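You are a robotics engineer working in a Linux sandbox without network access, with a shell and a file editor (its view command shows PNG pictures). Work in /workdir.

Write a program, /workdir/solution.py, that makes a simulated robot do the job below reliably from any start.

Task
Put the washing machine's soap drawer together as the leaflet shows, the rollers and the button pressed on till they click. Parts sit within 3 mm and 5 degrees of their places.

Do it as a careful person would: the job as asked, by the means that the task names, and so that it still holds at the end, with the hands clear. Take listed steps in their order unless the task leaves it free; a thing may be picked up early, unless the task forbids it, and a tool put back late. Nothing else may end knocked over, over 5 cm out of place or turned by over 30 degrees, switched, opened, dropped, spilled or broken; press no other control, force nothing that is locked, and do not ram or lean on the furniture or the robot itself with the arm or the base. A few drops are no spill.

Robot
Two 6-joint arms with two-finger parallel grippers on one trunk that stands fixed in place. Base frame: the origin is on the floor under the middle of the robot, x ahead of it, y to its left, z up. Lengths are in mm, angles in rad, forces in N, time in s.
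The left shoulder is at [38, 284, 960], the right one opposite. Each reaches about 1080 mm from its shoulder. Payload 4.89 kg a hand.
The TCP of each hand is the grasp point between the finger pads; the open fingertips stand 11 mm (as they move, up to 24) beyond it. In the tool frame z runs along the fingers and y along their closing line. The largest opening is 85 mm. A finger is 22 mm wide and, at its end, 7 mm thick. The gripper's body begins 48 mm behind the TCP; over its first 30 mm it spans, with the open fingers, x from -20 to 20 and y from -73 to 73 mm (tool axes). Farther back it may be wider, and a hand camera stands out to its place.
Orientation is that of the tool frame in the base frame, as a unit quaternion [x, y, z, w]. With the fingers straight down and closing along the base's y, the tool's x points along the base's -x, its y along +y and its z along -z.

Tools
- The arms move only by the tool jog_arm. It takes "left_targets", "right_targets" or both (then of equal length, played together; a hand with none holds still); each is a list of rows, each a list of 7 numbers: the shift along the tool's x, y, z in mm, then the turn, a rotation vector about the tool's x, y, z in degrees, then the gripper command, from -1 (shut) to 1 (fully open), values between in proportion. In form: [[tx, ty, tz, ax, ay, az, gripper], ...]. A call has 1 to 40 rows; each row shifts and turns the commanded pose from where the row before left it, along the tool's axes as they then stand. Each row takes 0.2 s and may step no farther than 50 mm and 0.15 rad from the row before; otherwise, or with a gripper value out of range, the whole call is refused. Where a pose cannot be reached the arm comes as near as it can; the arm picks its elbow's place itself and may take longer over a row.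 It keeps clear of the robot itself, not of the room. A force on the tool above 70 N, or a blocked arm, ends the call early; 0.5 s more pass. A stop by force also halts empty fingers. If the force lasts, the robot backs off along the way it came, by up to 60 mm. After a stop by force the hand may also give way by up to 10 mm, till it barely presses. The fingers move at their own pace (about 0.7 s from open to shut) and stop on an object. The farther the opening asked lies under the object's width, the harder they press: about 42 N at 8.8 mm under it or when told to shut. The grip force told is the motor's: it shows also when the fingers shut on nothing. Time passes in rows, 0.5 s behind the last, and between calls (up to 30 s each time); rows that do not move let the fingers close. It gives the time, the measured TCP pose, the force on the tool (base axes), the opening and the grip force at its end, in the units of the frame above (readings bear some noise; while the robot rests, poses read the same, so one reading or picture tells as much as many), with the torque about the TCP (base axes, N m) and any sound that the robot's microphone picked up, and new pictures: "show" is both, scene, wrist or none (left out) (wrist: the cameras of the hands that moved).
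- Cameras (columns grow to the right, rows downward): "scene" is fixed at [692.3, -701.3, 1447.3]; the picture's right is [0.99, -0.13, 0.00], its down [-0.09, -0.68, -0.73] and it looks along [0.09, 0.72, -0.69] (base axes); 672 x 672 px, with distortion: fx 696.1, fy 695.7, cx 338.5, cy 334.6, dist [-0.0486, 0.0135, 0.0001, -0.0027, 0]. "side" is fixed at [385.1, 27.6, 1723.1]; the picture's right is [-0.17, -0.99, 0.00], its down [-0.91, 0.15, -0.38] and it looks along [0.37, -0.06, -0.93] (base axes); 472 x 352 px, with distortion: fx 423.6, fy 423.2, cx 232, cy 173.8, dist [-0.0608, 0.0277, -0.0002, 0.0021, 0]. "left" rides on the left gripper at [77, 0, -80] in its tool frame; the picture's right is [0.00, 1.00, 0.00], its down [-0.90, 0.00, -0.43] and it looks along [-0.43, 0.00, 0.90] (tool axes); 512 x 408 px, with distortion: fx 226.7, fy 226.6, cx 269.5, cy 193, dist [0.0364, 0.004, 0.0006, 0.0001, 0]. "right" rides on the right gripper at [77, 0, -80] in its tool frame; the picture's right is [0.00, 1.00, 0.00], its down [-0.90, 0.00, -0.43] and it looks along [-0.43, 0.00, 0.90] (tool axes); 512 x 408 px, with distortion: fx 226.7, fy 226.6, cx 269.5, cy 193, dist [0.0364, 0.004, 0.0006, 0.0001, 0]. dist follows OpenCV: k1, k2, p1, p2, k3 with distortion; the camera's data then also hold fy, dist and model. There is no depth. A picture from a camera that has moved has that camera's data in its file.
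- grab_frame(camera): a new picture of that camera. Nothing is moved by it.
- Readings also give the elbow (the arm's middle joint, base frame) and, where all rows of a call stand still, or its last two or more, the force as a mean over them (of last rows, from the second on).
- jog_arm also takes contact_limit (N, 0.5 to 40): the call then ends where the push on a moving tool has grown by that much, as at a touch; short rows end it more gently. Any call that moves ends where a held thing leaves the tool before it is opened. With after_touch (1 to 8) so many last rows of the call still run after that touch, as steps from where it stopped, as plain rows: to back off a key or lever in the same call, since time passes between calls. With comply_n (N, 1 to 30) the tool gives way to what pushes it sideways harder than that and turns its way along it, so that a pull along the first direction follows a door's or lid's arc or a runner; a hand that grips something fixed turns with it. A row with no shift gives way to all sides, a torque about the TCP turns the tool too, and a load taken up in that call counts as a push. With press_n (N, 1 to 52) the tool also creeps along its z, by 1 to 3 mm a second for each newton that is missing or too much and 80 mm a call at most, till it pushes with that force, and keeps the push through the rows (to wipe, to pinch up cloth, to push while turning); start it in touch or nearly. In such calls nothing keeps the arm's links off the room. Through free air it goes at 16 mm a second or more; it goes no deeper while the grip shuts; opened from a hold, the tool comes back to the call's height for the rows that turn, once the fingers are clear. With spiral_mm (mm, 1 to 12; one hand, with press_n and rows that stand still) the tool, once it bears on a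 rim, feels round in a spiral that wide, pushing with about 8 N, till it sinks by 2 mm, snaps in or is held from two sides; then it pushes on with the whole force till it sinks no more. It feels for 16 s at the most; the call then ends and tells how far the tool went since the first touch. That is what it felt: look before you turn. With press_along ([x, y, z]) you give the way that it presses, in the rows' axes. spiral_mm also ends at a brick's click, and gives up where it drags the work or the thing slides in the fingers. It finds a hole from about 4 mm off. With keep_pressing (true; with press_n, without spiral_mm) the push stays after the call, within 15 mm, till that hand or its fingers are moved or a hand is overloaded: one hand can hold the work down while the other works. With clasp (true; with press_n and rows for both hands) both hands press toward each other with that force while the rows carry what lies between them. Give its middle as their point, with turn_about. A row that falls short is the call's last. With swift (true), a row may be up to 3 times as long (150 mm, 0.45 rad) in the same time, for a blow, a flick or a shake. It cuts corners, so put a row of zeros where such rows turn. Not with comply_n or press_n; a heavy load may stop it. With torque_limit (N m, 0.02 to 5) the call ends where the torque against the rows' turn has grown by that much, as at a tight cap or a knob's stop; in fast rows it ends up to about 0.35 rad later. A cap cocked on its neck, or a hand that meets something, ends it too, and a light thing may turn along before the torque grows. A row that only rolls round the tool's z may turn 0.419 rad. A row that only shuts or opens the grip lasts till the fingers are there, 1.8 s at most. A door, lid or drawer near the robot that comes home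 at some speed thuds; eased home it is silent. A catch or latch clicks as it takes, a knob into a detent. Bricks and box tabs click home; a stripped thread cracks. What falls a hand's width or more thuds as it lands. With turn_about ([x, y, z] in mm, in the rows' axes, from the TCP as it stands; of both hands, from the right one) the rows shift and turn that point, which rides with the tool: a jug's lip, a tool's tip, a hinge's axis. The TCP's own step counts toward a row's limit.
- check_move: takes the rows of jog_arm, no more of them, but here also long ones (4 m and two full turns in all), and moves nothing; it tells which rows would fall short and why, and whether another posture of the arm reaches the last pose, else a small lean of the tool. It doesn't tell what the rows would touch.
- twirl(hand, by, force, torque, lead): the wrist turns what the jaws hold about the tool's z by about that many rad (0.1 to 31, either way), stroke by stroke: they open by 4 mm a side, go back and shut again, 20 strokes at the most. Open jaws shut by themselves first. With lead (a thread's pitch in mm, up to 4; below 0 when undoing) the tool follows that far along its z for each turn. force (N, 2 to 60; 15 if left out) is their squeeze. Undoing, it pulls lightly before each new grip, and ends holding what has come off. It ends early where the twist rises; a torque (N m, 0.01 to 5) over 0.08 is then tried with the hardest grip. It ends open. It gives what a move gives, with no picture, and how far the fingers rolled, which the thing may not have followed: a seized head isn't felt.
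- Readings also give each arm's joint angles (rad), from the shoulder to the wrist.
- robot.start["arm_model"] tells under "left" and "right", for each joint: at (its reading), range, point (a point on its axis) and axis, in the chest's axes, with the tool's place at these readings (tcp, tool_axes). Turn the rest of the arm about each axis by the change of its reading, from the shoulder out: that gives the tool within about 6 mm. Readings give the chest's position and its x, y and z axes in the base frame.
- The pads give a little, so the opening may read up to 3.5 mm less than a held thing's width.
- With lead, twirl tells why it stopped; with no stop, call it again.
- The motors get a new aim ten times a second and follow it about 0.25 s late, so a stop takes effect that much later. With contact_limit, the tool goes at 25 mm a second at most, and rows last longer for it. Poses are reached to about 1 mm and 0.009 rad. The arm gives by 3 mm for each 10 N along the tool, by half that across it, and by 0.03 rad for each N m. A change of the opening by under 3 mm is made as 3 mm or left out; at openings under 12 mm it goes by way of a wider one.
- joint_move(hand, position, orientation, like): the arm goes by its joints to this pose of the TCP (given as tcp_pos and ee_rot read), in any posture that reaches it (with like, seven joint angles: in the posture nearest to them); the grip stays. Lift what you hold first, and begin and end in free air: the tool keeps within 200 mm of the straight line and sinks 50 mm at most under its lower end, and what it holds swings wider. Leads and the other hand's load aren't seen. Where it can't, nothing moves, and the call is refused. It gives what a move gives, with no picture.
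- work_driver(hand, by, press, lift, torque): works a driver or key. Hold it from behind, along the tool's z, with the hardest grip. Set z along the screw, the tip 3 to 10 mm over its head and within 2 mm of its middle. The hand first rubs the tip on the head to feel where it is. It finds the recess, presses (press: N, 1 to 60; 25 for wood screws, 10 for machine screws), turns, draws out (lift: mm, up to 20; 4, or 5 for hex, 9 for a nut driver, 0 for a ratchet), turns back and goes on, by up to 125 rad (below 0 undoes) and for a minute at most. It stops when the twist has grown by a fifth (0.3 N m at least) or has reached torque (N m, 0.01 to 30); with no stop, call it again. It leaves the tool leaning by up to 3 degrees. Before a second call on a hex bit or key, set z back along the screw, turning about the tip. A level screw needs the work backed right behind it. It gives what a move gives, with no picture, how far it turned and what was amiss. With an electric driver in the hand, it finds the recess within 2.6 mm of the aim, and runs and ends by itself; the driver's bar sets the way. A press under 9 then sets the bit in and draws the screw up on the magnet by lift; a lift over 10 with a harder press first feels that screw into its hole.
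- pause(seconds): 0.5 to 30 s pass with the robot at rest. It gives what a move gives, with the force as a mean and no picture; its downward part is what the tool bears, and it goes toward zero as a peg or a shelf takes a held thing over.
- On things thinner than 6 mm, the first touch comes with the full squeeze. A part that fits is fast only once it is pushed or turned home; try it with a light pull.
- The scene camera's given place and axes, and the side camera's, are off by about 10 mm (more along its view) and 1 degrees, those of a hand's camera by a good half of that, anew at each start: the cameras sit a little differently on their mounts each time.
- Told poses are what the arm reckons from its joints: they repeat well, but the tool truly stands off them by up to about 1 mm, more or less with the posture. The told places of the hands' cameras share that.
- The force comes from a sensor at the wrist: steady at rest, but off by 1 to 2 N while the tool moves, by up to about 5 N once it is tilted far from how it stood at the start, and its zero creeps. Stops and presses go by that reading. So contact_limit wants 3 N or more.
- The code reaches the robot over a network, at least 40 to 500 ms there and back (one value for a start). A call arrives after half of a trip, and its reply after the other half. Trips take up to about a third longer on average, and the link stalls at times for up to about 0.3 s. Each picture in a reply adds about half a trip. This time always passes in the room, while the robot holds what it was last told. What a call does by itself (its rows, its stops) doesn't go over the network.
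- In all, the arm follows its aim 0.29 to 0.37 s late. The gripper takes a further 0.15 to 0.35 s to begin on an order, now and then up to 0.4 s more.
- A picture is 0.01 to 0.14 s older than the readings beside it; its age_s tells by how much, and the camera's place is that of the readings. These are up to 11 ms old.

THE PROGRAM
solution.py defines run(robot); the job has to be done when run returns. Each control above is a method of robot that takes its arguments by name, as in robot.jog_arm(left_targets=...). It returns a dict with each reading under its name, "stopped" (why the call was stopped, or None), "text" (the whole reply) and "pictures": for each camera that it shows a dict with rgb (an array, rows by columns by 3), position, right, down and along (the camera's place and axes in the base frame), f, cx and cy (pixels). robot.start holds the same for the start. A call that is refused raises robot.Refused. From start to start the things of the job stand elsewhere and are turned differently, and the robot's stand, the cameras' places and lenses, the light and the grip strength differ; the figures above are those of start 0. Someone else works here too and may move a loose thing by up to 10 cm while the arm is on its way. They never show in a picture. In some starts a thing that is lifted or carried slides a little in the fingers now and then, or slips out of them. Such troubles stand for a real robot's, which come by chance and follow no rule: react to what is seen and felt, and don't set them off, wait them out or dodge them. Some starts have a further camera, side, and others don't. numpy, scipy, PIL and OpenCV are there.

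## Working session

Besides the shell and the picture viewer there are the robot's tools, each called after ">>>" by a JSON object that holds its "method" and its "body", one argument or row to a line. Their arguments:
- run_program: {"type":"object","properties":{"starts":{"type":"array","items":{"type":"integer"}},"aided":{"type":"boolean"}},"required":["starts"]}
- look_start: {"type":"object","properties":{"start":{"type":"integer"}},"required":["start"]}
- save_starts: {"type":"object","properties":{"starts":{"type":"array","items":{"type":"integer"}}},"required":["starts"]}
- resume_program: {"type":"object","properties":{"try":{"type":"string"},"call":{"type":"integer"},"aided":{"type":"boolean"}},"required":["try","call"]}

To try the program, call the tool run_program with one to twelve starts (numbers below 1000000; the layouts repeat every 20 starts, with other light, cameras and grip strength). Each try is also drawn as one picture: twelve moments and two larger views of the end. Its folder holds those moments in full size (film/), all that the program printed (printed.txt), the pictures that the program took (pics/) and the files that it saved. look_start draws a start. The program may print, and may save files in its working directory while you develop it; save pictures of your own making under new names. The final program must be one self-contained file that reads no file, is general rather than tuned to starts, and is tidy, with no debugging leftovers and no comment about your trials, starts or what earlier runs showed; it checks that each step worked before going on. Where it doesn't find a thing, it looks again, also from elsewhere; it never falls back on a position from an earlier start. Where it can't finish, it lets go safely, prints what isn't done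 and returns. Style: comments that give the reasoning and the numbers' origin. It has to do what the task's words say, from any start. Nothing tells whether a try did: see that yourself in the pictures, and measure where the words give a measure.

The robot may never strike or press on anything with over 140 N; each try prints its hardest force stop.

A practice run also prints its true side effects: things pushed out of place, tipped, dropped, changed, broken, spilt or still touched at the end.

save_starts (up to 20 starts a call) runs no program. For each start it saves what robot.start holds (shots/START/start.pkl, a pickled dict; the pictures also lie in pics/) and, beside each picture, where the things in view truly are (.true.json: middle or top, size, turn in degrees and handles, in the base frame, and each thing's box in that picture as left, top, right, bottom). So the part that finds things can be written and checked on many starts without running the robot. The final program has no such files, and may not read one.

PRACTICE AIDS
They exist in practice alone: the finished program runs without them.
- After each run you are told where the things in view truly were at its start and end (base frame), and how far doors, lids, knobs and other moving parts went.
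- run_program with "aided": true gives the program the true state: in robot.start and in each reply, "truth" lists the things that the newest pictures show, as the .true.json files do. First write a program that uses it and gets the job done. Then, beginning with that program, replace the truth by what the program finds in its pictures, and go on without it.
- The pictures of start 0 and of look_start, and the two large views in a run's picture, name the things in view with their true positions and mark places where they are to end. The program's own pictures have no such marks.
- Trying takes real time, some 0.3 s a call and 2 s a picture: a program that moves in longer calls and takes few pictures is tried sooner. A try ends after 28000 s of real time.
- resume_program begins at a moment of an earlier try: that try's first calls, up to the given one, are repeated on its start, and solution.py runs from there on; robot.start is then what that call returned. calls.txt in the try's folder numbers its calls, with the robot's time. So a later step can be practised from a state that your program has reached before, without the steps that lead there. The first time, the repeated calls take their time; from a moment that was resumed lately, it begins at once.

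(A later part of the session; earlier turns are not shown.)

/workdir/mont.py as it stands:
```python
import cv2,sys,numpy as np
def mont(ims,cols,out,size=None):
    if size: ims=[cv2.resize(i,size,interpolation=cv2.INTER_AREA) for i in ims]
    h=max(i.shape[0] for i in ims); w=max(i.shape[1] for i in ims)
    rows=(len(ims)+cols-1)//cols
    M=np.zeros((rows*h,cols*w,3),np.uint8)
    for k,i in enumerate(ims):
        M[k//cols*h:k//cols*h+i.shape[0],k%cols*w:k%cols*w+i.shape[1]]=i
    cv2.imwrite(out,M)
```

>>> {"method": "run_program", "body": {
  "starts": [6013,6114,6215,6316,6417,6518,6619,6720,6821,6922,7023,7124],
  "aided": false
}}

```text
start 6013: the program ran to its end; ended at 764 s after 350 calls; force stops 0; side effects: none; picture: runs/029_start6013/film.png
truly, at the start (base frame, mm): soap drawer shell middle [760.0, -42.0, 765.0], turned -92.0 degrees; blue softener insert middle [794.0, 145.0, 766.0], turned -102.0 degrees; white siphon tube middle [640.0, 178.0, 774.0], turned -102.0 degrees; blue softener cover middle [708.0, 164.0, 750.0], turned -102.0 degrees; pink bleach insert middle [823.0, 371.0, 762.0], turned -17.0 degrees; white siphon tube middle [659.0, 266.0, 774.0], turned -102.0 degrees; pink bleach cover middle [711.0, 356.0, 747.0], turned 94.0 degrees; blue liquid flap middle [783.0, -331.0, 772.0], turned -88.0 degrees; grey prewash comb middle [779.0, -231.0, 772.0], turned -88.0 degrees; white front panel middle [850.0, -278.0, 778.0], turned -88.0 degrees; black guide roller middle [719.0, -223.0, 751.0], turned -88.0 degrees; black guide roller middle [724.0, -343.0, 751.0], turned -88.0 degrees; orange release button middle [721.0, -283.0, 752.0], turned -88.0 degrees; panel tray middle [781.0, -281.0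, 749.0], turned -88.0 degrees; cup tray middle [732.0, 205.0, 746.0], turned -102.0 degrees
truly, at the end (base frame, mm): soap drawer shell middle [761.0, -41.0, 765.0], turned -92.0 degrees; blue softener insert middle [712.0, -39.0, 766.0], turned -92.0 degrees; white siphon tube middle [798.0, -43.0, 780.0], turned -123.0 degrees; blue softener cover middle [712.0, -39.0, 788.0], turned -91.0 degrees; pink bleach insert middle [798.0, -43.0, 766.0], turned -92.0 degrees; white siphon tube middle [712.0, -40.0, 780.0], turned -131.0 degrees; pink bleach cover middle [797.0, -43.0, 788.0], turned 88.0 degrees; blue liquid flap middle [795.0, 8.0, 772.0], turned -92.0 degrees; grey prewash comb middle [742.0, -91.0, 772.0], turned -92.0 degrees; white front panel middle [648.0, -38.0, 774.0], turned -92.0 degrees; black guide roller middle [857.0, 47.0, 770.0], turned -136.0 degrees; black guide roller middle [851.0, -137.0, 770.0], turned 0.0 degrees; orange release button middle [851.0, -45.0, 784.0], turned -72.0 degrees; panel tray middle [781.0, -281.0, 749.0], turned -88.0 degrees; cup tray middle [732.0, 205.0, 746.0], turned -102.0 degrees
panel: the right hand did not get there: stopped in row 2 (right hand): the held thing left the tool; the commanded pose is now the measured one
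panel: the right hand did not get there: stopped in row 2 (right hand): the held thing left the tool; the commanded pose is now the measured one
The soap drawer is put together.

start 6114: the program ran to its end; ended at 856 s after 377 calls; force stops 0; side effects: none; picture: runs/029_start6114/film.png
truly, at the start (base frame, mm): soap drawer shell middle [799.0, 72.0, 765.0], turned -83.0 degrees; blue softener insert middle [874.0, 265.0, 766.0], turned -90.0 degrees; white siphon tube middle [716.0, 265.0, 774.0], turned -90.0 degrees; blue softener cover middle [786.0, 265.0, 750.0], turned -90.0 degrees; pink bleach insert middle [874.0, 355.0, 766.0], turned -90.0 degrees; white siphon tube middle [716.0, 355.0, 774.0], turned -90.0 degrees; pink bleach cover middle [774.0, 478.0, 747.0], turned -159.0 degrees; blue liquid flap middle [766.0, -229.0, 772.0], turned -94.0 degrees; grey prewash comb middle [773.0, -130.0, 772.0], turned -94.0 degrees; white front panel middle [838.0, -184.0, 778.0], turned -94.0 degrees; black guide roller middle [714.0, -116.0, 751.0], turned -94.0 degrees; black guide roller middle [706.0, -235.0, 751.0], turned -94.0 degrees; orange release button middle [710.0, -175.0, 752.0], turned -94.0 degrees; panel tray middle [770.0, -180.0, 749.0], turned -94.0 degrees
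truly, at the end (base frame, mm): soap drawer shell middle [760.0, 70.0, 765.0], turned -84.0 degrees; blue softener insert middle [711.0, 64.0, 766.0], turned -84.0 degrees; white siphon tube middle [711.0, 64.0, 780.0], turned -113.0 degrees; blue softener cover middle [711.0, 64.0, 788.0], turned -84.0 degrees; pink bleach insert middle [797.0, 74.0, 766.0], turned -84.0 degrees; white siphon tube middle [797.0, 74.0, 780.0], turned -103.0 degrees; pink bleach cover middle [797.0, 74.0, 788.0], turned -84.0 degrees; blue liquid flap middle [786.0, 124.0, 772.0], turned -84.0 degrees; grey prewash comb middle [748.0, 18.0, 772.0], turned -84.0 degrees; white front panel middle [646.0, 57.0, 774.0], turned -84.0 degrees; black guide roller middle [842.0, 172.0, 770.0], turned -162.0 degrees; black guide roller middle [863.0, -11.0, 770.0], turned -2.0 degrees; orange release button middle [849.0, 80.0, 784.0], turned -72.0 degrees; cup tray middle [800.0, 310.0, 746.0], turned -90.0 degrees
pink cover: the left hand did not get there: stopped in row 5 (left hand): the held thing left the tool; the commanded pose is now the measured one
The soap drawer is put together.

start 6215: the program ran to its end; ended at 736 s after 362 calls; force stops 0; side effects: none; picture: runs/029_start6215/film.png
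truly, at the start (base frame, mm): soap drawer shell middle [806.0, 119.0, 765.0], turned -90.0 degrees; blue softener insert middle [824.0, 315.0, 766.0], turned -90.0 degrees; white siphon tube middle [666.0, 315.0, 774.0], turned -90.0 degrees; blue softener cover middle [736.0, 315.0, 750.0], turned -90.0 degrees; pink bleach insert middle [724.0, 395.0, 766.0], turned 71.0 degrees; white siphon tube middle [666.0, 405.0, 774.0], turned -90.0 degrees; pink bleach cover middle [883.0, 520.0, 747.0], turned -51.0 degrees; blue liquid flap middle [747.0, -173.0, 772.0], turned -87.0 degrees; grey prewash comb middle [743.0, -73.0, 772.0], turned -87.0 degrees; white front panel middle [813.0, -120.0, 778.0], turned -87.0 degrees; black guide roller middle [682.0, -66.0, 751.0], turned -87.0 degrees; black guide roller middle [688.0, -186.0, 751.0], turned -87.0 degrees; orange release button middle [685.0, -126.0, 752.0], turned -87.0 degrees; panel tray middle [745.0, -123.0, 749.0], turned -87.0 degrees; cup tray middle [750.0, 360.0, 746.0], turned -90.0 degrees
truly, at the end (base frame, mm): soap drawer shell middle [768.0, 120.0, 765.0], turned -90.0 degrees; blue softener insert middle [719.0, 119.0, 766.0], turned -90.0 degrees; white siphon tube middle [719.0, 120.0, 780.0], turned -97.0 degrees; blue softener cover middle [718.0, 119.0, 788.0], turned -90.0 degrees; pink bleach insert middle [805.0, 119.0, 766.0], turned 90.0 degrees; white siphon tube middle [805.0, 119.0, 780.0], turned -118.0 degrees; pink bleach cover middle [805.0, 119.0, 788.0], turned -90.0 degrees; blue liquid flap middle [800.0, 170.0, 772.0], turned -90.0 degrees; grey prewash comb middle [750.0, 69.0, 772.0], turned -90.0 degrees; white front panel middle [654.0, 119.0, 774.0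], turned -90.0 degrees; black guide roller middle [861.0, 212.0, 770.0], turned 32.0 degrees; black guide roller middle [861.0, 28.0, 770.0], turned -147.0 degrees; orange release button middle [858.0, 120.0, 784.0], turned -60.0 degrees; cup tray middle [750.0, 360.0, 746.0], turned -90.0 degrees
pink insert: it is not where it was
The soap drawer is put together.

start 6316: the program ran to its end; ended at 847 s after 374 calls; force stops 0; side effects: none; picture: runs/029_start6316/film.png
truly, at the start (base frame, mm): soap drawer shell middle [794.0, 122.0, 765.0], turned -92.0 degrees; blue softener insert middle [824.0, 315.0, 766.0], turned -90.0 degrees; white siphon tube middle [666.0, 315.0, 774.0], turned -90.0 degrees; blue softener cover middle [736.0, 315.0, 750.0], turned -90.0 degrees; pink bleach insert middle [788.0, 395.0, 766.0], turned 119.0 degrees; white siphon tube middle [666.0, 405.0, 774.0], turned -90.0 degrees; pink bleach cover middle [698.0, 515.0, 747.0], turned -12.0 degrees; blue liquid flap middle [746.0, -180.0, 772.0], turned -84.0 degrees; grey prewash comb middle [735.0, -81.0, 772.0], turned -84.0 degrees; white front panel middle [809.0, -123.0, 778.0], turned -84.0 degrees; black guide roller middle [675.0, -77.0, 751.0], turned -84.0 degrees; black guide roller middle [687.0, -196.0, 751.0], turned -84.0 degrees; orange release button middle [681.0, -137.0, 752.0], turned -84.0 degrees; cup tray middle [750.0, 360.0, 746.0], turned -90.0 degrees; panel tray middle [740.0, -131.0, 749.0], turned -84.0 degrees
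truly, at the end (base frame, mm): soap drawer shell middle [755.0, 122.0, 765.0], turned -92.0 degrees; blue softener insert middle [705.0, 124.0, 766.0], turned -93.0 degrees; white siphon tube middle [792.0, 120.0, 780.0], turned -107.0 degrees; blue softener cover middle [706.0, 124.0, 788.0], turned -93.0 degrees; pink bleach insert middle [791.0, 120.0, 766.0], turned 88.0 degrees; white siphon tube middle [706.0, 124.0, 780.0], turned -123.0 degrees; pink bleach cover middle [791.0, 120.0, 788.0], turned -93.0 degrees; blue liquid flap middle [788.0, 171.0, 772.0], turned -93.0 degrees; grey prewash comb middle [735.0, 73.0, 772.0], turned -93.0 degrees; white front panel middle [641.0, 127.0, 774.0], turned -92.0 degrees; black guide roller middle [851.0, 210.0, 770.0], turned -135.0 degrees; black guide roller middle [843.0, 26.0, 770.0], turned -147.0 degrees; orange release button middle [844.0, 118.0, 784.0], turned -45.0 degrees; cup tray middle [750.0, 360.0, 746.0], turned -90.0 degrees
blue insert: it is not where it was
The soap drawer is put together.

start 6417: the program ran to its end; ended at 762 s after 364 calls; force stops 0; side effects: none; picture: runs/029_start6417/film.png
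truly, at the start (base frame, mm): soap drawer shell middle [753.0, 28.0, 765.0], turned -84.0 degrees; blue softener insert middle [824.0, 215.0, 766.0], turned -90.0 degrees; white siphon tube middle [666.0, 215.0, 774.0], turned -90.0 degrees; blue softener cover middle [736.0, 215.0, 750.0], turned -90.0 degrees; pink bleach insert middle [894.0, 413.0, 762.0], turned -64.0 degrees; white siphon tube middle [666.0, 305.0, 774.0], turned -90.0 degrees; pink bleach cover middle [736.0, 305.0, 750.0], turned -90.0 degrees; blue liquid flap middle [734.0, -282.0, 772.0], turned -94.0 degrees; grey prewash comb middle [741.0, -182.0, 772.0], turned -94.0 degrees; white front panel middle [806.0, -237.0, 778.0], turned -94.0 degrees; black guide roller middle [681.0, -168.0, 751.0], turned -94.0 degrees; black guide roller middle [673.0, -288.0, 751.0], turned -94.0 degrees; orange release button middle [677.0, -228.0, 752.0], turned -94.0 degrees; panel tray middle [737.0, -232.0, 749.0], turned -94.0 degrees; cup tray middle [750.0, 260.0, 746.0], turned -90.0 degrees
truly, at the end (base frame, mm): soap drawer shell middle [752.0, 29.0, 765.0], turned -84.0 degrees; blue softener insert middle [703.0, 23.0, 766.0], turned -84.0 degrees; white siphon tube middle [704.0, 23.0, 780.0], turned -113.0 degrees; blue softener cover middle [703.0, 23.0, 789.0], turned -84.0 degrees; pink bleach insert middle [789.0, 32.0, 766.0], turned -84.0 degrees; white siphon tube middle [790.0, 32.0, 780.0], turned -131.0 degrees; pink bleach cover middle [789.0, 32.0, 788.0], turned -84.0 degrees; blue liquid flap middle [779.0, 83.0, 772.0], turned -84.0 degrees; grey prewash comb middle [740.0, -23.0, 772.0], turned -84.0 degrees; white front panel middle [639.0, 17.0, 774.0], turned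 -84.0 degrees; black guide roller middle [835.0, 130.0, 770.0], turned -147.0 degrees; black guide roller middle [854.0, -53.0, 770.0], turned 1.0 degrees; orange release button middle [842.0, 38.0, 784.0], turned -43.0 degrees; cup tray middle [750.0, 260.0, 746.0], turned -90.0 degrees; panel tray middle [737.0, -232.0, 749.0], turned -94.0 degrees
truly, parts that move: teal welcome box inner wall turns from 90 (shut) to 0 (open) degrees: -0 at the start, -0 to -0 on the way, -0 at the end
pink cover: the left hand did not get there: stopped in row 8 (left hand): the held thing left the tool; the commanded pose is now the measured one
The soap drawer is put together.

start 6518: the program ran to its end; ended at 2172 s after 520 calls; force stops 0; side effects: none; picture: runs/029_start6518/film.png
truly, at the start (base frame, mm): soap drawer shell middle [838.0, -26.0, 765.0], turned -96.0 degrees; blue softener insert middle [924.0, 165.0, 766.0], turned -90.0 degrees; white siphon tube middle [766.0, 165.0, 774.0], turned -90.0 degrees; blue softener cover middle [836.0, 165.0, 750.0], turned -90.0 degrees; pink bleach insert middle [867.0, 255.0, 766.0], turned -118.0 degrees; white siphon tube middle [766.0, 255.0, 774.0], turned -90.0 degrees; pink bleach cover middle [861.0, 382.0, 747.0], turned 109.0 degrees; blue liquid flap middle [825.0, -327.0, 772.0], turned -88.0 degrees; grey prewash comb middle [821.0, -227.0, 772.0], turned -88.0 degrees; white front panel middle [891.0, -274.0, 778.0], turned -88.0 degrees; black guide roller middle [760.0, -220.0, 751.0], turned -88.0 degrees; black guide roller middle [765.0, -340.0, 751.0], turned -88.0 degrees; orange release button middle [763.0, -280.0, 752.0], turned -88.0 degrees; panel tray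 middle [823.0, -277.0, 749.0], turned -88.0 degrees
truly, at the end (base frame, mm): soap drawer shell middle [800.0, -26.0, 765.0], turned -95.0 degrees; blue softener insert middle [751.0, -21.0, 766.0], turned -95.0 degrees; white siphon tube middle [837.0, -29.0, 780.0], turned -117.0 degrees; blue softener cover middle [750.0, -21.0, 788.0], turned -96.0 degrees; pink bleach insert middle [837.0, -29.0, 766.0], turned -95.0 degrees; white siphon tube middle [751.0, -21.0, 780.0], turned -111.0 degrees; pink bleach cover middle [837.0, -29.0, 788.0], turned 85.0 degrees; blue liquid flap middle [836.0, 22.0, 772.0], turned -96.0 degrees; grey prewash comb middle [777.0, -73.0, 772.0], turned -95.0 degrees; white front panel middle [742.0, -140.0, 780.0], turned -79.0 degrees; black guide roller middle [901.0, 57.0, 770.0], turned -137.0 degrees; black guide roller middle [884.0, -126.0, 770.0], turned 19.0 degrees; orange release button middle [890.0, -34.0, 784.0], turned -88.0 degrees; panel tray middle [822.0, -277.0, 749.0], turned -87.0 degrees
pink insert: it is not where it was
panel: the right hand did not get there: stopped in row 8 (right hand): the held thing left the tool; the commanded pose is now the measured one
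panel: it can't be reached
panel: it is not in the fingers
panel: it can't be reached
panel: it is not in the fingers
panel: it is not in the fingers
panel: it can't be reached
panel: it was not found
Stopped: gave up on the panel.
Not done: panel.

start 6619: the program ran to its end; ended at 821 s after 354 calls; force stops 0; side effects: none; picture: runs/029_start6619/film.png
truly, at the start (base frame, mm): soap drawer shell middle [843.0, -38.0, 765.0], turned -88.0 degrees; blue softener insert middle [851.0, 167.0, 766.0], turned -84.0 degrees; white siphon tube middle [694.0, 150.0, 774.0], turned -84.0 degrees; blue softener cover middle [764.0, 158.0, 750.0], turned -84.0 degrees; pink bleach insert middle [842.0, 257.0, 766.0], turned -84.0 degrees; white siphon tube middle [685.0, 240.0, 774.0], turned -84.0 degrees; pink bleach cover middle [754.0, 247.0, 750.0], turned -84.0 degrees; blue liquid flap middle [778.0, -333.0, 772.0], turned -83.0 degrees; grey prewash comb middle [766.0, -233.0, 772.0], turned -83.0 degrees; white front panel middle [840.0, -275.0, 778.0], turned -83.0 degrees; black guide roller middle [705.0, -230.0, 751.0], turned -83.0 degrees; black guide roller middle [719.0, -350.0, 751.0], turned -83.0 degrees; orange release button middle [712.0, -290.0, 752.0], turned -83.0 degrees; panel tray middle [772.0, -283.0, 749.0], turned -83.0 degrees; cup tray middle [773.0, 204.0, 746.0], turned -84.0 degrees
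truly, at the end (base frame, mm): soap drawer shell middle [804.0, -37.0, 765.0], turned -88.0 degrees; blue softener insert middle [755.0, -40.0, 766.0], turned -88.0 degrees; white siphon tube middle [841.0, -36.0, 780.0], turned -109.0 degrees; blue softener cover middle [755.0, -40.0, 788.0], turned -88.0 degrees; pink bleach insert middle [841.0, -37.0, 766.0], turned -88.0 degrees; white siphon tube middle [755.0, -40.0, 780.0], turned -111.0 degrees; pink bleach cover middle [841.0, -37.0, 789.0], turned -88.0 degrees; blue liquid flap middle [834.0, 14.0, 772.0], turned -88.0 degrees; grey prewash comb middle [788.0, -88.0, 772.0], turned -88.0 degrees; white front panel middle [690.0, -42.0, 774.0], turned -88.0 degrees; black guide roller middle [893.0, 58.0, 770.0], turned -141.0 degrees; black guide roller middle [900.0, -126.0, 770.0], turned 23.0 degrees; orange release button middle [894.0, -34.0, 784.0], turned -67.0 degrees; panel tray middle [772.0, -283.0, 749.0], turned -83.0 degrees; cup tray middle [773.0, 204.0, 746.0], turned -84.0 degrees
right roller: it is not where it was
The soap drawer is put together.

start 6720: the program ran to its end; ended at 863 s after 385 calls; force stops 0; side effects: none; picture: runs/029_start6720/film.png
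truly, at the start (base frame, mm): soap drawer shell middle [810.0, -39.0, 765.0], turned -89.0 degrees; blue softener insert middle [814.0, 146.0, 766.0], turned -95.0 degrees; white siphon tube middle [656.0, 160.0, 774.0], turned -95.0 degrees; blue softener cover middle [726.0, 154.0, 750.0], turned -95.0 degrees; pink bleach insert middle [872.0, 338.0, 762.0], turned 92.0 degrees; white siphon tube middle [664.0, 250.0, 774.0], turned -95.0 degrees; pink bleach cover middle [734.0, 244.0, 750.0], turned -95.0 degrees; blue liquid flap middle [749.0, -330.0, 772.0], turned -91.0 degrees; grey prewash comb middle [750.0, -230.0, 772.0], turned -91.0 degrees; white front panel middle [818.0, -281.0, 778.0], turned -91.0 degrees; black guide roller middle [690.0, -220.0, 751.0], turned -91.0 degrees; black guide roller middle [689.0, -340.0, 751.0], turned -91.0 degrees; orange release button middle [689.0, -280.0, 752.0], turned -91.0 degrees; panel tray middle [749.0, -280.0, 749.0], turned -91.0 degrees; cup tray middle [744.0, 198.0, 746.0], turned -95.0 degrees
truly, at the end (base frame, mm): soap drawer shell middle [811.0, -39.0, 765.0], turned -89.0 degrees; blue softener insert middle [762.0, -40.0, 766.0], turned -89.0 degrees; white siphon tube middle [848.0, -38.0, 780.0], turned -134.0 degrees; blue softener cover middle [762.0, -40.0, 788.0], turned -89.0 degrees; pink bleach insert middle [848.0, -38.0, 766.0], turned 91.0 degrees; white siphon tube middle [762.0, -40.0, 780.0], turned -124.0 degrees; pink bleach cover middle [848.0, -38.0, 788.0], turned -89.0 degrees; blue liquid flap middle [842.0, 13.0, 772.0], turned -89.0 degrees; grey prewash comb middle [794.0, -90.0, 772.0], turned -89.0 degrees; white front panel middle [697.0, -41.0, 774.0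], turned -89.0 degrees; black guide roller middle [902.0, 55.0, 770.0], turned -135.0 degrees; black guide roller middle [906.0, -129.0, 770.0], turned -1.0 degrees; orange release button middle [901.0, -37.0, 784.0], turned -100.0 degrees; panel tray middle [749.0, -280.0, 749.0], turned -91.0 degrees; cup tray middle [744.0, 198.0, 746.0], turned -95.0 degrees
blue insert: it is not where it was
The soap drawer is put together.

start 6821: the program ran to its end; ended at 642 s after 324 calls; force stops 0; side effects: none; picture: runs/029_start6821/film.png
truly, at the start (base frame, mm): soap drawer shell middle [695.0, 21.0, 765.0], turned -179.0 degrees; blue softener insert middle [824.0, 215.0, 766.0], turned -90.0 degrees; white siphon tube middle [666.0, 215.0, 774.0], turned -90.0 degrees; blue softener cover middle [736.0, 215.0, 750.0], turned -90.0 degrees; pink bleach insert middle [686.0, 407.0, 762.0], turned 83.0 degrees; white siphon tube middle [666.0, 305.0, 774.0], turned -90.0 degrees; pink bleach cover middle [795.0, 314.0, 750.0], turned 165.0 degrees; blue liquid flap middle [751.0, -281.0, 772.0], turned -94.0 degrees; grey prewash comb middle [758.0, -181.0, 772.0], turned -94.0 degrees; white front panel middle [823.0, -236.0, 778.0], turned -94.0 degrees; black guide roller middle [698.0, -167.0, 751.0], turned -94.0 degrees; black guide roller middle [691.0, -287.0, 751.0], turned -94.0 degrees; orange release button middle [694.0, -227.0, 752.0], turned -94.0 degrees; cup tray middle [750.0, 260.0, 746.0], turned -90.0 degrees; panel tray middle [754.0, -231.0, 749.0], turned -94.0 degrees
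truly, at the end (base frame, mm): soap drawer shell middle [695.0, 20.0, 765.0], turned -179.0 degrees; blue softener insert middle [695.0, 69.0, 766.0], turned 1.0 degrees; white siphon tube middle [695.0, 69.0, 780.0], turned -92.0 degrees; blue softener cover middle [695.0, 69.0, 788.0], turned -179.0 degrees; pink bleach insert middle [696.0, -17.0, 766.0], turned 1.0 degrees; white siphon tube middle [697.0, -17.0, 780.0], turned -86.0 degrees; pink bleach cover middle [696.0, -16.0, 788.0], turned 1.0 degrees; blue liquid flap middle [746.0, -12.0, 772.0], turned 1.0 degrees; grey prewash comb middle [645.0, 37.0, 772.0], turned 1.0 degrees; white front panel middle [693.0, 134.0, 774.0], turned -179.0 degrees; black guide roller middle [788.0, -72.0, 770.0], turned -107.0 degrees; black guide roller middle [605.0, -75.0, 770.0], turned -95.0 degrees; orange release button middle [696.0, -70.0, 784.0], turned -4.0 degrees; cup tray middle [750.0, 260.0, 746.0], turned -90.0 degrees; panel tray middle [754.0, -231.0, 749.0], turned -94.0 degrees
The soap drawer is put together.

start 6922: the program ran to its end; ended at 658 s after 313 calls; force stops 0; side effects: none; picture: runs/029_start6922/film.png
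truly, at the start (base frame, mm): soap drawer shell middle [751.0, -30.0, 765.0], turned -89.0 degrees; blue softener insert middle [830.0, 151.0, 766.0], turned -92.0 degrees; white siphon tube middle [672.0, 157.0, 774.0], turned -92.0 degrees; blue softener cover middle [742.0, 154.0, 750.0], turned -92.0 degrees; pink bleach insert middle [724.0, 375.0, 762.0], turned -38.0 degrees; white siphon tube middle [675.0, 247.0, 774.0], turned -92.0 degrees; pink bleach cover middle [899.0, 318.0, 747.0], turned 51.0 degrees; blue liquid flap middle [723.0, -329.0, 772.0], turned -92.0 degrees; grey prewash comb middle [726.0, -229.0, 772.0], turned -92.0 degrees; white front panel middle [793.0, -281.0, 778.0], turned -92.0 degrees; black guide roller middle [667.0, -217.0, 751.0], turned -92.0 degrees; black guide roller middle [662.0, -336.0, 751.0], turned -92.0 degrees; orange release button middle [665.0, -277.0, 752.0], turned -92.0 degrees; panel tray middle [725.0, -279.0, 749.0], turned -92.0 degrees; cup tray middle [758.0, 199.0, 746.0], turned -92.0 degrees
truly, at the end (base frame, mm): soap drawer shell middle [750.0, -28.0, 765.0], turned -88.0 degrees; blue softener insert middle [701.0, -31.0, 766.0], turned -88.0 degrees; white siphon tube middle [787.0, -27.0, 780.0], turned -116.0 degrees; blue softener cover middle [701.0, -30.0, 788.0], turned -89.0 degrees; pink bleach insert middle [787.0, -28.0, 766.0], turned -88.0 degrees; white siphon tube middle [701.0, -31.0, 780.0], turned -120.0 degrees; pink bleach cover middle [787.0, -28.0, 789.0], turned -88.0 degrees; blue liquid flap middle [781.0, 24.0, 772.0], turned -89.0 degrees; grey prewash comb middle [734.0, -79.0, 772.0], turned -88.0 degrees; white front panel middle [637.0, -32.0, 774.0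], turned -88.0 degrees; black guide roller middle [840.0, 66.0, 770.0], turned -151.0 degrees; black guide roller middle [846.0, -117.0, 770.0], turned 2.0 degrees; orange release button middle [840.0, -26.0, 784.0], turned -92.0 degrees; panel tray middle [725.0, -279.0, 749.0], turned -92.0 degrees; cup tray middle [758.0, 199.0, 746.0], turned -92.0 degrees
truly, parts that move: teal welcome box inner wall turns from 90 (shut) to 0 (open) degrees: -0 at the start, -0 to -0 on the way, -0 at the end
The soap drawer is put together.

start 7023: the program ran to its end; ended at 705 s after 326 calls; force stops 0; side effects: none; picture: runs/029_start7023/film.png
truly, at the start (base frame, mm): soap drawer shell middle [797.0, 29.0, 765.0], turned -88.0 degrees; blue softener insert middle [824.0, 215.0, 766.0], turned -90.0 degrees; white siphon tube middle [666.0, 215.0, 774.0], turned -90.0 degrees; blue softener cover middle [736.0, 215.0, 750.0], turned -90.0 degrees; pink bleach insert middle [768.0, 295.0, 766.0], turned 170.0 degrees; white siphon tube middle [666.0, 305.0, 774.0], turned -90.0 degrees; pink bleach cover middle [768.0, 423.0, 747.0], turned -65.0 degrees; blue liquid flap middle [780.0, -281.0, 772.0], turned -79.0 degrees; grey prewash comb middle [761.0, -182.0, 772.0], turned -79.0 degrees; white front panel middle [838.0, -219.0, 778.0], turned -79.0 degrees; black guide roller middle [700.0, -184.0, 751.0], turned -79.0 degrees; black guide roller middle [723.0, -302.0, 751.0], turned -79.0 degrees; orange release button middle [711.0, -243.0, 752.0], turned -79.0 degrees; panel tray middle [770.0, -231.0, 749.0], turned -79.0 degrees; cup tray middle [750.0, 260.0, 746.0], turned -90.0 degrees
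truly, at the end (base frame, mm): soap drawer shell middle [800.0, 28.0, 765.0], turned -88.0 degrees; blue softener insert middle [751.0, 25.0, 766.0], turned -88.0 degrees; white siphon tube middle [837.0, 28.0, 780.0], turned -108.0 degrees; blue softener cover middle [751.0, 25.0, 789.0], turned -88.0 degrees; pink bleach insert middle [837.0, 28.0, 766.0], turned 92.0 degrees; white siphon tube middle [751.0, 25.0, 780.0], turned -98.0 degrees; pink bleach cover middle [837.0, 29.0, 789.0], turned -87.0 degrees; blue liquid flap middle [829.0, 79.0, 772.0], turned -88.0 degrees; grey prewash comb middle [784.0, -24.0, 772.0], turned -88.0 degrees; white front panel middle [686.0, 23.0, 774.0], turned -87.0 degrees; black guide roller middle [889.0, 123.0, 770.0], turned -138.0 degrees; black guide roller middle [897.0, -60.0, 770.0], turned 12.0 degrees; orange release button middle [890.0, 31.0, 784.0], turned -47.0 degrees; cup tray middle [750.0, 260.0, 746.0], turned -90.0 degrees; panel tray middle [770.0, -231.0, 749.0], turned -79.0 degrees
The soap drawer is put together.

start 7124: the program ran to its end; ended at 652 s after 338 calls; force stops 0; side effects: none; picture: runs/029_start7124/film.png
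truly, at the start (base frame, mm): soap drawer shell middle [749.0, 64.0, 765.0], turned 80.0 degrees; blue softener insert middle [874.0, 265.0, 766.0], turned -90.0 degrees; white siphon tube middle [716.0, 265.0, 774.0], turned -90.0 degrees; blue softener cover middle [786.0, 265.0, 750.0], turned -90.0 degrees; pink bleach insert middle [789.0, 463.0, 762.0], turned 123.0 degrees; white siphon tube middle [716.0, 355.0, 774.0], turned -90.0 degrees; pink bleach cover middle [786.0, 355.0, 750.0], turned -90.0 degrees; blue liquid flap middle [800.0, -230.0, 772.0], turned -90.0 degrees; grey prewash comb middle [800.0, -130.0, 772.0], turned -90.0 degrees; white front panel middle [869.0, -180.0, 778.0], turned -90.0 degrees; black guide roller middle [740.0, -120.0, 751.0], turned -90.0 degrees; black guide roller middle [740.0, -240.0, 751.0], turned -90.0 degrees; orange release button middle [740.0, -180.0, 752.0], turned -90.0 degrees; cup tray middle [800.0, 310.0, 746.0], turned -90.0 degrees; panel tray middle [800.0, -180.0, 749.0], turned -90.0 degrees
truly, at the end (base frame, mm): soap drawer shell middle [749.0, 65.0, 765.0], turned 80.0 degrees; blue softener insert middle [799.0, 56.0, 766.0], turned -100.0 degrees; white siphon tube middle [798.0, 56.0, 780.0], turned -93.0 degrees; blue softener cover middle [798.0, 56.0, 788.0], turned -100.0 degrees; pink bleach insert middle [714.0, 72.0, 766.0], turned 80.0 degrees; white siphon tube middle [714.0, 72.0, 780.0], turned -118.0 degrees; pink bleach cover middle [714.0, 72.0, 788.0], turned -100.0 degrees; blue liquid flap middle [709.0, 21.0, 772.0], turned -100.0 degrees; grey prewash comb middle [775.0, 112.0, 772.0], turned -100.0 degrees; white front panel middle [861.0, 46.0, 774.0],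 turned 80.0 degrees; black guide roller middle [641.0, -10.0, 770.0], turned -28.0 degrees; black guide roller middle [673.0, 172.0, 770.0], turned -12.0 degrees; orange release button middle [660.0, 80.0, 784.0], turned -114.0 degrees; cup tray middle [800.0, 310.0, 746.0], turned -90.0 degrees
The soap drawer is put together.
```

View /workdir/runs/029_start6518/film.png

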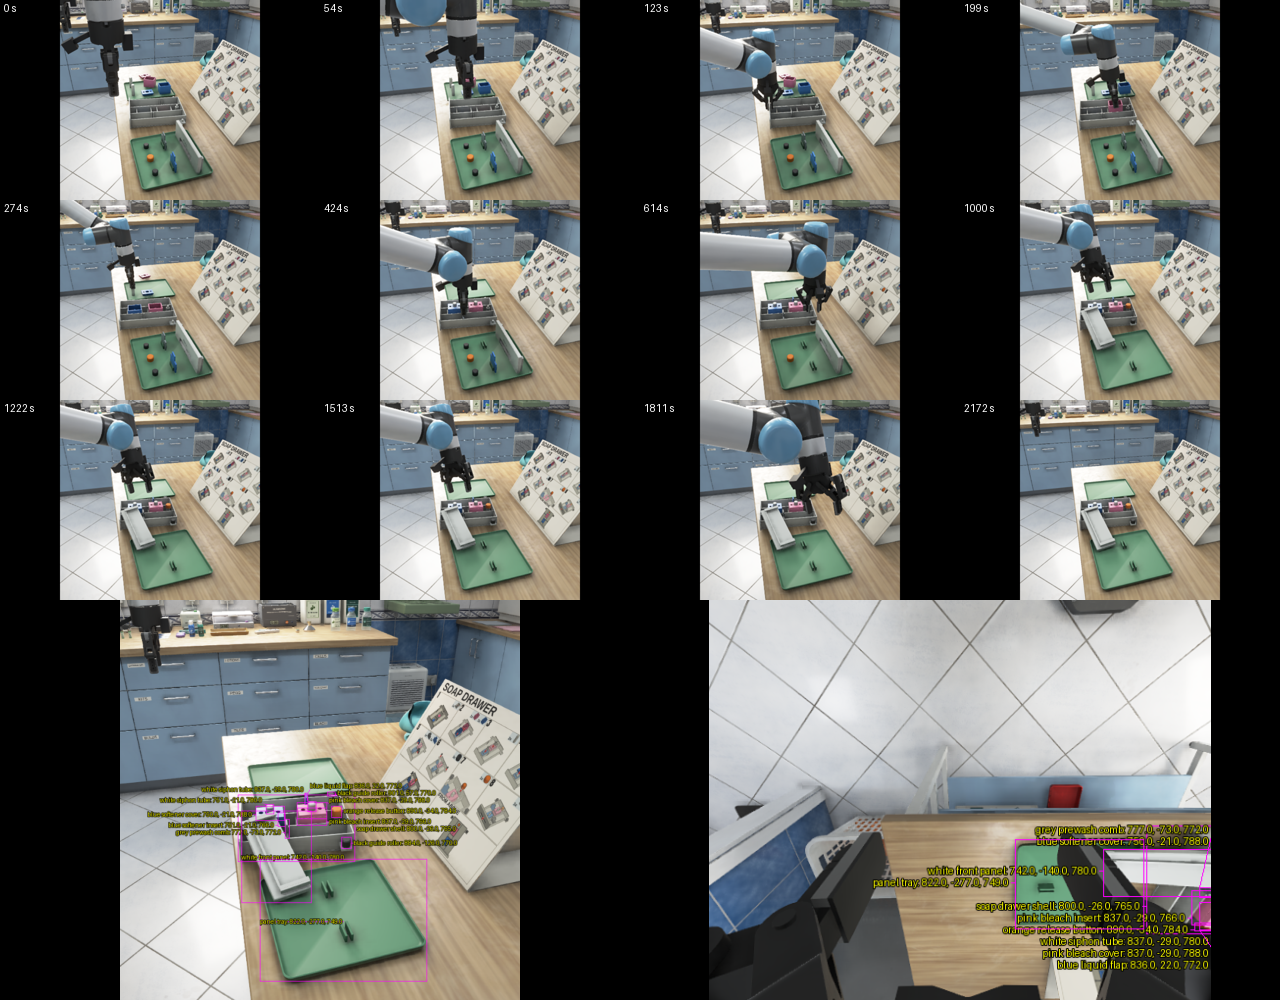

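```bash
cd /workdir; cp solution.py sol_029.py; ls runs/029_start6518 runs/029_start6518/film; ls runs/029_start6518/pics | wc -l; grep -n "left the tool" runs/029_start6518/calls.txt runs/029_start6013/calls.txt | cut -c1-250; sed -n 330,365p runs/029_start6518/calls.txt | cut -c1-200
```

```text
runs/029_start6518:
calls.txt
film
film.png
pics
printed.txt
solution.py

runs/029_start6518/film:
00_0s.png
01_54s.png
02_123s.png
03_199s.png
04_274s.png
05_424s.png
06_614s.png
07_1000s.png
08_1222s.png
09_1513s.png
10_1811s.png
11_2172s.png
586
330 690.4 s jog_arm
331 691.8 s jog_arm
332 694.6 s jog_arm
333 697.6 s jog_arm
334 700.7 s jog_arm
335 703.4 s jog_arm
336 730.6 s jog_arm
337 733.6 s jog_arm
338 736.7 s jog_arm
339 739.3 s jog_arm
340 756.4 s jog_arm
341 759.4 s jog_arm
342 762.4 s jog_arm
343 765.1 s jog_arm
344 793.9 s jog_arm
345 796.9 s jog_arm
346 800.0 s jog_arm
347 802.6 s jog_arm
348 825.0 s jog_arm
349 828.1 s jog_arm
350 831.1 s jog_arm
351 833.8 s jog_arm
352 864.1 s jog_arm
353 867.1 s jog_arm
354 870.2 s jog_arm
355 872.8 s jog_arm
356 889.7 s jog_arm
357 892.7 s jog_arm
358 895.8 s jog_arm
359 898.4 s jog_arm
360 924.7 s jog_arm
361 927.7 s jog_arm
362 930.8 s jog_arm
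363 933.4 s jog_arm
364 948.5 s jog_arm
365 951.1 s jog_arm
```

```bash
cd /workdir && ls runs/029_start6518/pics | grep png | sort -n | tail -190 | tr '\n' ' '; sed -n 318,332p runs/029_start6518/calls.txt; cat dbg.py exp6.py exp9.py
```

```text
282_left.png 283_left.png 284_left.png 303_left.png 304_left.png 306_right.png 307_right.png 313_right.png 314_right.png 315_right.png 330_right.png 331_right.png 332_right.png 333_right.png 338_right.png 339_right.png 340_right.png 350_right.png 351_right.png 352_right.png 362_right.png 363_right.png 364_right.png 365_right.png 371_right.png 372_right.png 376_right.png 377_right.png 378_right.png 379_right.png 380_right.png 382_right.png 383_right.png 384_right.png 385_right.png 386_right.png 387_right.png 388_right.png 389_right.png 391_right.png 392_right.png 393_right.png 394_right.png 395_right.png 396_right.png 397_right.png 398_right.png 400_right.png 401_right.png 402_right.png 403_right.png 404_right.png 405_right.png 406_right.png 407_right.png 409_right.png 410_right.png 411_right.png 419_right.png 420_right.png 421_right.png 422_right.png 423_right.png 425_right.png 426_right.png 427_right.png 428_right.png 429_right.png 430_right.png 431_right.png 432_right.png 434_right.png 435_right.png 436_right.png 437_right.png 438_right.png 439_right.png 440_right.png 441_right.png 443_right.png 444_right.png 445_right.png 453_right.png 454_right.png 455_right.png 456_right.png 457_right.png 459_right.png 460_right.png 461_right.png 462_right.png 463_right.png 464_right.png 465_right.png 466_right.png 468_right.png 469_right.png 470_right.png 471_right.png 472_right.png 473_right.png 474_right.png 475_right.png 477_right.png 478_right.png 479_right.png 487_right.png 488_right.png 489_right.png 490_right.png 491_right.png 493_right.png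 494_right.png 495_right.png 496_right.png 497_right.png 498_right.png 499_right.png 500_right.png 502_right.png 503_right.png 504_right.png 505_right.png 506_right.png 507_right.png 508_right.png 509_right.png 510_right.png 511_right.png 512_right.png 513_right.png 515_right.png 516_right.png 517_right.png 518_right.png 519_right.png 520_right.png 521_right.png 522_right.png 523_right.png 524_right.png 525_right.png 526_right.png 528_right.png 529_right.png 530_right.png 531_right.png 532_right.png 533_right.png 534_right.png 535_right.png 536_right.png 537_right.png 538_right.png 539_right.png 541_right.png 542_right.png 543_right.png 544_right.png 545_right.png 546_right.png 547_right.png 549_left.png 550_left.png 551_left.png 552_left.png 553_left.png 555_left.png 556_left.png 557_left.png 559_right.png 560_right.png 561_right.png 562_right.png 564_left.png 565_left.png 566_left.png 567_left.png 568_left.png 570_left.png 571_left.png 572_left.png 573_left.png 574_left.png 575_left.png 576_left.png 577_left.png 578_left.png 579_left.png 580_left.png 318 669.5 s jog_arm
319 671.1 s jog_arm
320 672.6 s jog_arm
321 676.0 s jog_arm
322 677.5 s jog_arm
323 679.2 s jog_arm
324 680.8 s jog_arm
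325 682.6 s jog_arm
326 683.8 s jog_arm
327 685.2 s jog_arm
328 687.8 s jog_arm
329 688.8 s jog_arm
330 690.4 s jog_arm
331 691.8 s jog_arm
332 694.6 s jog_arm

# ---- development only ----
import pickle, time
np.set_printoptions(precision=2, suppress=True, linewidth=220)
def _f(a):
    if isinstance(a, np.ndarray) and a.shape == (4, 4):
        if a[2, 2] < -0.3: return '<%.1f %.1f %.1f yaw %.1f lean %s>' % (*a[:3, 3], yaw_of(turn(*-lean_of(a)) @ a @ DOWN), lean_of(a)[:2].round(1))
        return '<%.2f %.2f %.2f yaw %.2f rv %s>' % (*a[:3, 3], yaw_of(a), rotvec(a @ turn(0, 0, -yaw_of(a)))[:2])
    if isinstance(a, (float, np.floating)): return '%.2f' % a
    if isinstance(a, (tuple, list)): return '(' + ' '.join(_f(b) for b in a) + ')'
    return str(a)
VIEWS = []
LOG = open("log.txt", "w")
def note(*a):
    if a: print('[%d]' % (len(VIEWS) - 1), *[_f(b) for b in a], file=LOG, flush=True)
_vi = View.__init__
def _init(self, picture, hand, tool, width):
    _vi(self, picture, hand, tool, width)
    self.index = len(VIEWS)
    VIEWS.append(dict(picture, hand=hand.name, tcp=tool[:3, 3].copy(), R=tool[:3, :3].copy(), w=width, mount=hand.mount.copy(),
                      truth=hand.reply.get('truth') if hasattr(hand, 'reply') else None))
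View.__init__ = _init
def dump(**extra): pickle.dump(dict(views=VIEWS, **extra), open('D.pkl', 'wb'))
class Counting:
    def __init__(s, robot): s._r = robot; s.n = 0; s.start = robot.start; s.Refused = robot.Refused
    def __getattr__(s, name):
        f = getattr(s._r, name)
        def call(*a, **k):
            s.n += 1; return f(*a, **k)
        return call
STATES = {}
def checkpoint(b, tag):
    n = b.hands[0].robot.n
    STATES[n] = dict(tag=tag, hands=[{k: getattr(h, k) for k in ('mount', 'table', 'aim', 'opening')} for h in b.hands], shell=b.shell.pose,
                     parts=[(p.pose, p.fitted) for p in b.parts], trays=b.trays)
    STATES[n]['holders'] = [p for s, p in b.holders]
    STATES[n]['trays'] = [(s.corners.max(0)[:2], p) for s, p in b.trays]
    note('checkpoint', n, tag); pickle.dump(STATES, open('S.pkl', 'wb'))
def restore(b, run, n):
    s = pickle.load(open('/workdir/runs/%s/S.pkl' % run, 'rb'))[n]
    for h, d in zip(b.hands, s['hands']): h.__dict__.update(d)
    b.shell.pose = s['shell']; b.trays = [(tray(*c), p) for c, p in s['trays']]
    for p, (pose, f) in zip(b.parts, s['parts']): p.pose, p.fitted = pose, f
    b.hands[0].robot.n = n; b.holders = [(HOLDER, p) for p in s.get('holders', [])]
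    for p in b.parts: p.done = p.astray = p.clicked = p.fitted
_ll = Load.look
def _look(self, *a, **k):
    v = _ll(self, *a, **k)
    VIEWS[-1]['belief'] = (self.thing.name, v.tool @ self.held, self.taken)
    return v
Load.look = _look
RESUME=None
_run=run;_fit=Job.fit_in;_init0=Job.__init__;_draw=Job.draw_shell_nearer;_over=Job.look_over;_survey=Job.survey
JOB=[]
def _i(self,robot): _init0(self,robot);JOB.append(self)
def _fi(self,p):
    if RESUME and p.done and not getattr(self,'over',0): return
    checkpoint(self,p.name);_fit(self,p)
def _d(self):
    self.s0=self.shell.pose
    if RESUME and any(p.fitted for p in self.parts): return
    checkpoint(self,'draw');_draw(self)
def _o(self): self.over=1;checkpoint(self,'end');_over(self)
Job.__init__=_i;Job.fit_in=_fi;Job.draw_shell_nearer=_d;Job.look_over=_o
if RESUME: Job.survey=lambda self: restore(self,*RESUME)
def run(robot):
    t0=time.time()
    try: _run(Counting(robot))
    finally:
        b=JOB[0];dump(mounts={h.name:h.mount for h in b.hands},shell=b.shell.pose,shell0=getattr(b,'s0',None))
    print('real',round(time.time()-t0),'cpu',round(time.process_time()),'views',len(VIEWS))
# induced drops, then the real recovery
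SHARE=0.45
_place=Job.place;DROP={};RES=[]
def _pl(self,load):
    p,hand=load.thing,load.hand
    if DROP.pop(p.name,None):
        like,_=self.turn_for(load,p.home,p.spare)
        high=max(p.entry+15,hand.table+CLEAR-p.home[2,3])
        goal=hand.within_reach(load.tool_for(shift(z=high)@p.home@like))
        rows=hand.rows(self.travel(hand,goal,load.corners),SPEED)
        n=int(min(RNG.uniform(0,1.2),1)*len(rows))
        hand.opening=min(OPEN,load.width+14)
        rows=(rows+[hand.row()]*2)[:n+2]
        for r in rows[max(n-2,0):]: r[6]=2*hand.opening/OPEN-1
        hand.jog(rows);hand.jog([hand.row()]*3)
        note('DROP',p.name,load.pose,n,len(rows));RES.append(p.name)
        raise Trouble('dropped on purpose')
    _place(self,load)
Job.place=_pl
_ff=Job.find_fallen
def _f2(self,part,place):
    self.nf=getattr(self,'nf',0)+1
    if self.nf>9: return None
    r=_ff(self,part,place);T=[(t['centre'],t['tilt']) for t in VIEWS[-1]['truth'] or [] if t['name']==TN[self.parts.index(part)]]
    note('   truth',T);return r
Job.find_fallen=_f2
TN=['pink bleach insert','blue softener insert','white siphon tube','white siphon tube','pink bleach cover','blue softener cover','grey prewash comb','blue liquid flap','black guide roller','black guide roller','orange release button','white front panel']
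def run(robot):
    global RNG
    b=Job(Counting(robot));t0=time.time()
    RNG=np.random.default_rng(int(robot.start['pictures']['scene']['rgb'].astype(int).sum()))
    for p in b.parts: DROP[p.name]=RNG.random()<SHARE
    try:
        b.survey();b.draw_shell_nearer()
        for p in b.parts:
            if p.host is not b.shell and not p.host.done: continue
            checkpoint(b,p.name);b.nf=0;t1=time.time()
            try: b.fit_in(p)
            except Trouble as e: print(e)
            if p.name in RES: print('RESULT',p.name,p.done,round(time.time()-t1),'s')
        b.look_over() if all(p.done for p in b.parts) else 0
    except Trouble as e: print('TROUBLE',e)
    finally: dump(mounts={h.name:h.mount for h in b.hands},shell=b.shell.pose)
    b.withdraw()
    print('real',round(time.time()-t0),'not done',[p.name for p in b.parts if not p.done])
```

```bash
cd /workdir && python3 - <<'E'
import cv2,numpy as np
from mont import mont
ims=[np.ascontiguousarray(cv2.imread(f'runs/029_start6518/pics/{n}_right.png')[::-1,::-1]) for n in (371,372,376,377,378,379,380,386,388)]
mont(ims,3,'v/a.png')
ims=[np.ascontiguousarray(cv2.imread(f'runs/029_start6518/pics/{n}_right.png')[::-1,::-1]) for n in (407,409,410,411,419,420,445,453,479)]
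mont(ims,3,'v/b.png')
E
cat runs/029_start6518/pics/376_right.json; cat runs/029_start6518/pics/377_right.json
```

```text
{"position": [670.5, -6.2, 1020.7], "right": [-0.6202, 0.7134, -0.3262], "down": [0.636, 0.7007, 0.3233], "along": [0.4592, -0.0069, -0.8883], "f": 226.7, "cx": 269.5, "cy": 193.0, "fy": 226.6, "dist": [0.0364, 0.004, 0.0006, 0.0001, 0], "model": "radial", "age_s": 0.016}{"position": [603.6, -72.2, 979.8], "right": [0.0001, 1.0, 0.0019], "down": [0.6481, -0.0015, 0.7616], "along": [0.7616, 0.0011, -0.6481], "f": 226.7, "cx": 269.5, "cy": 193.0, "fy": 226.6, "dist": [0.0364, 0.004, 0.0006, 0.0001, 0], "model": "radial", "age_s": 0.044}
```

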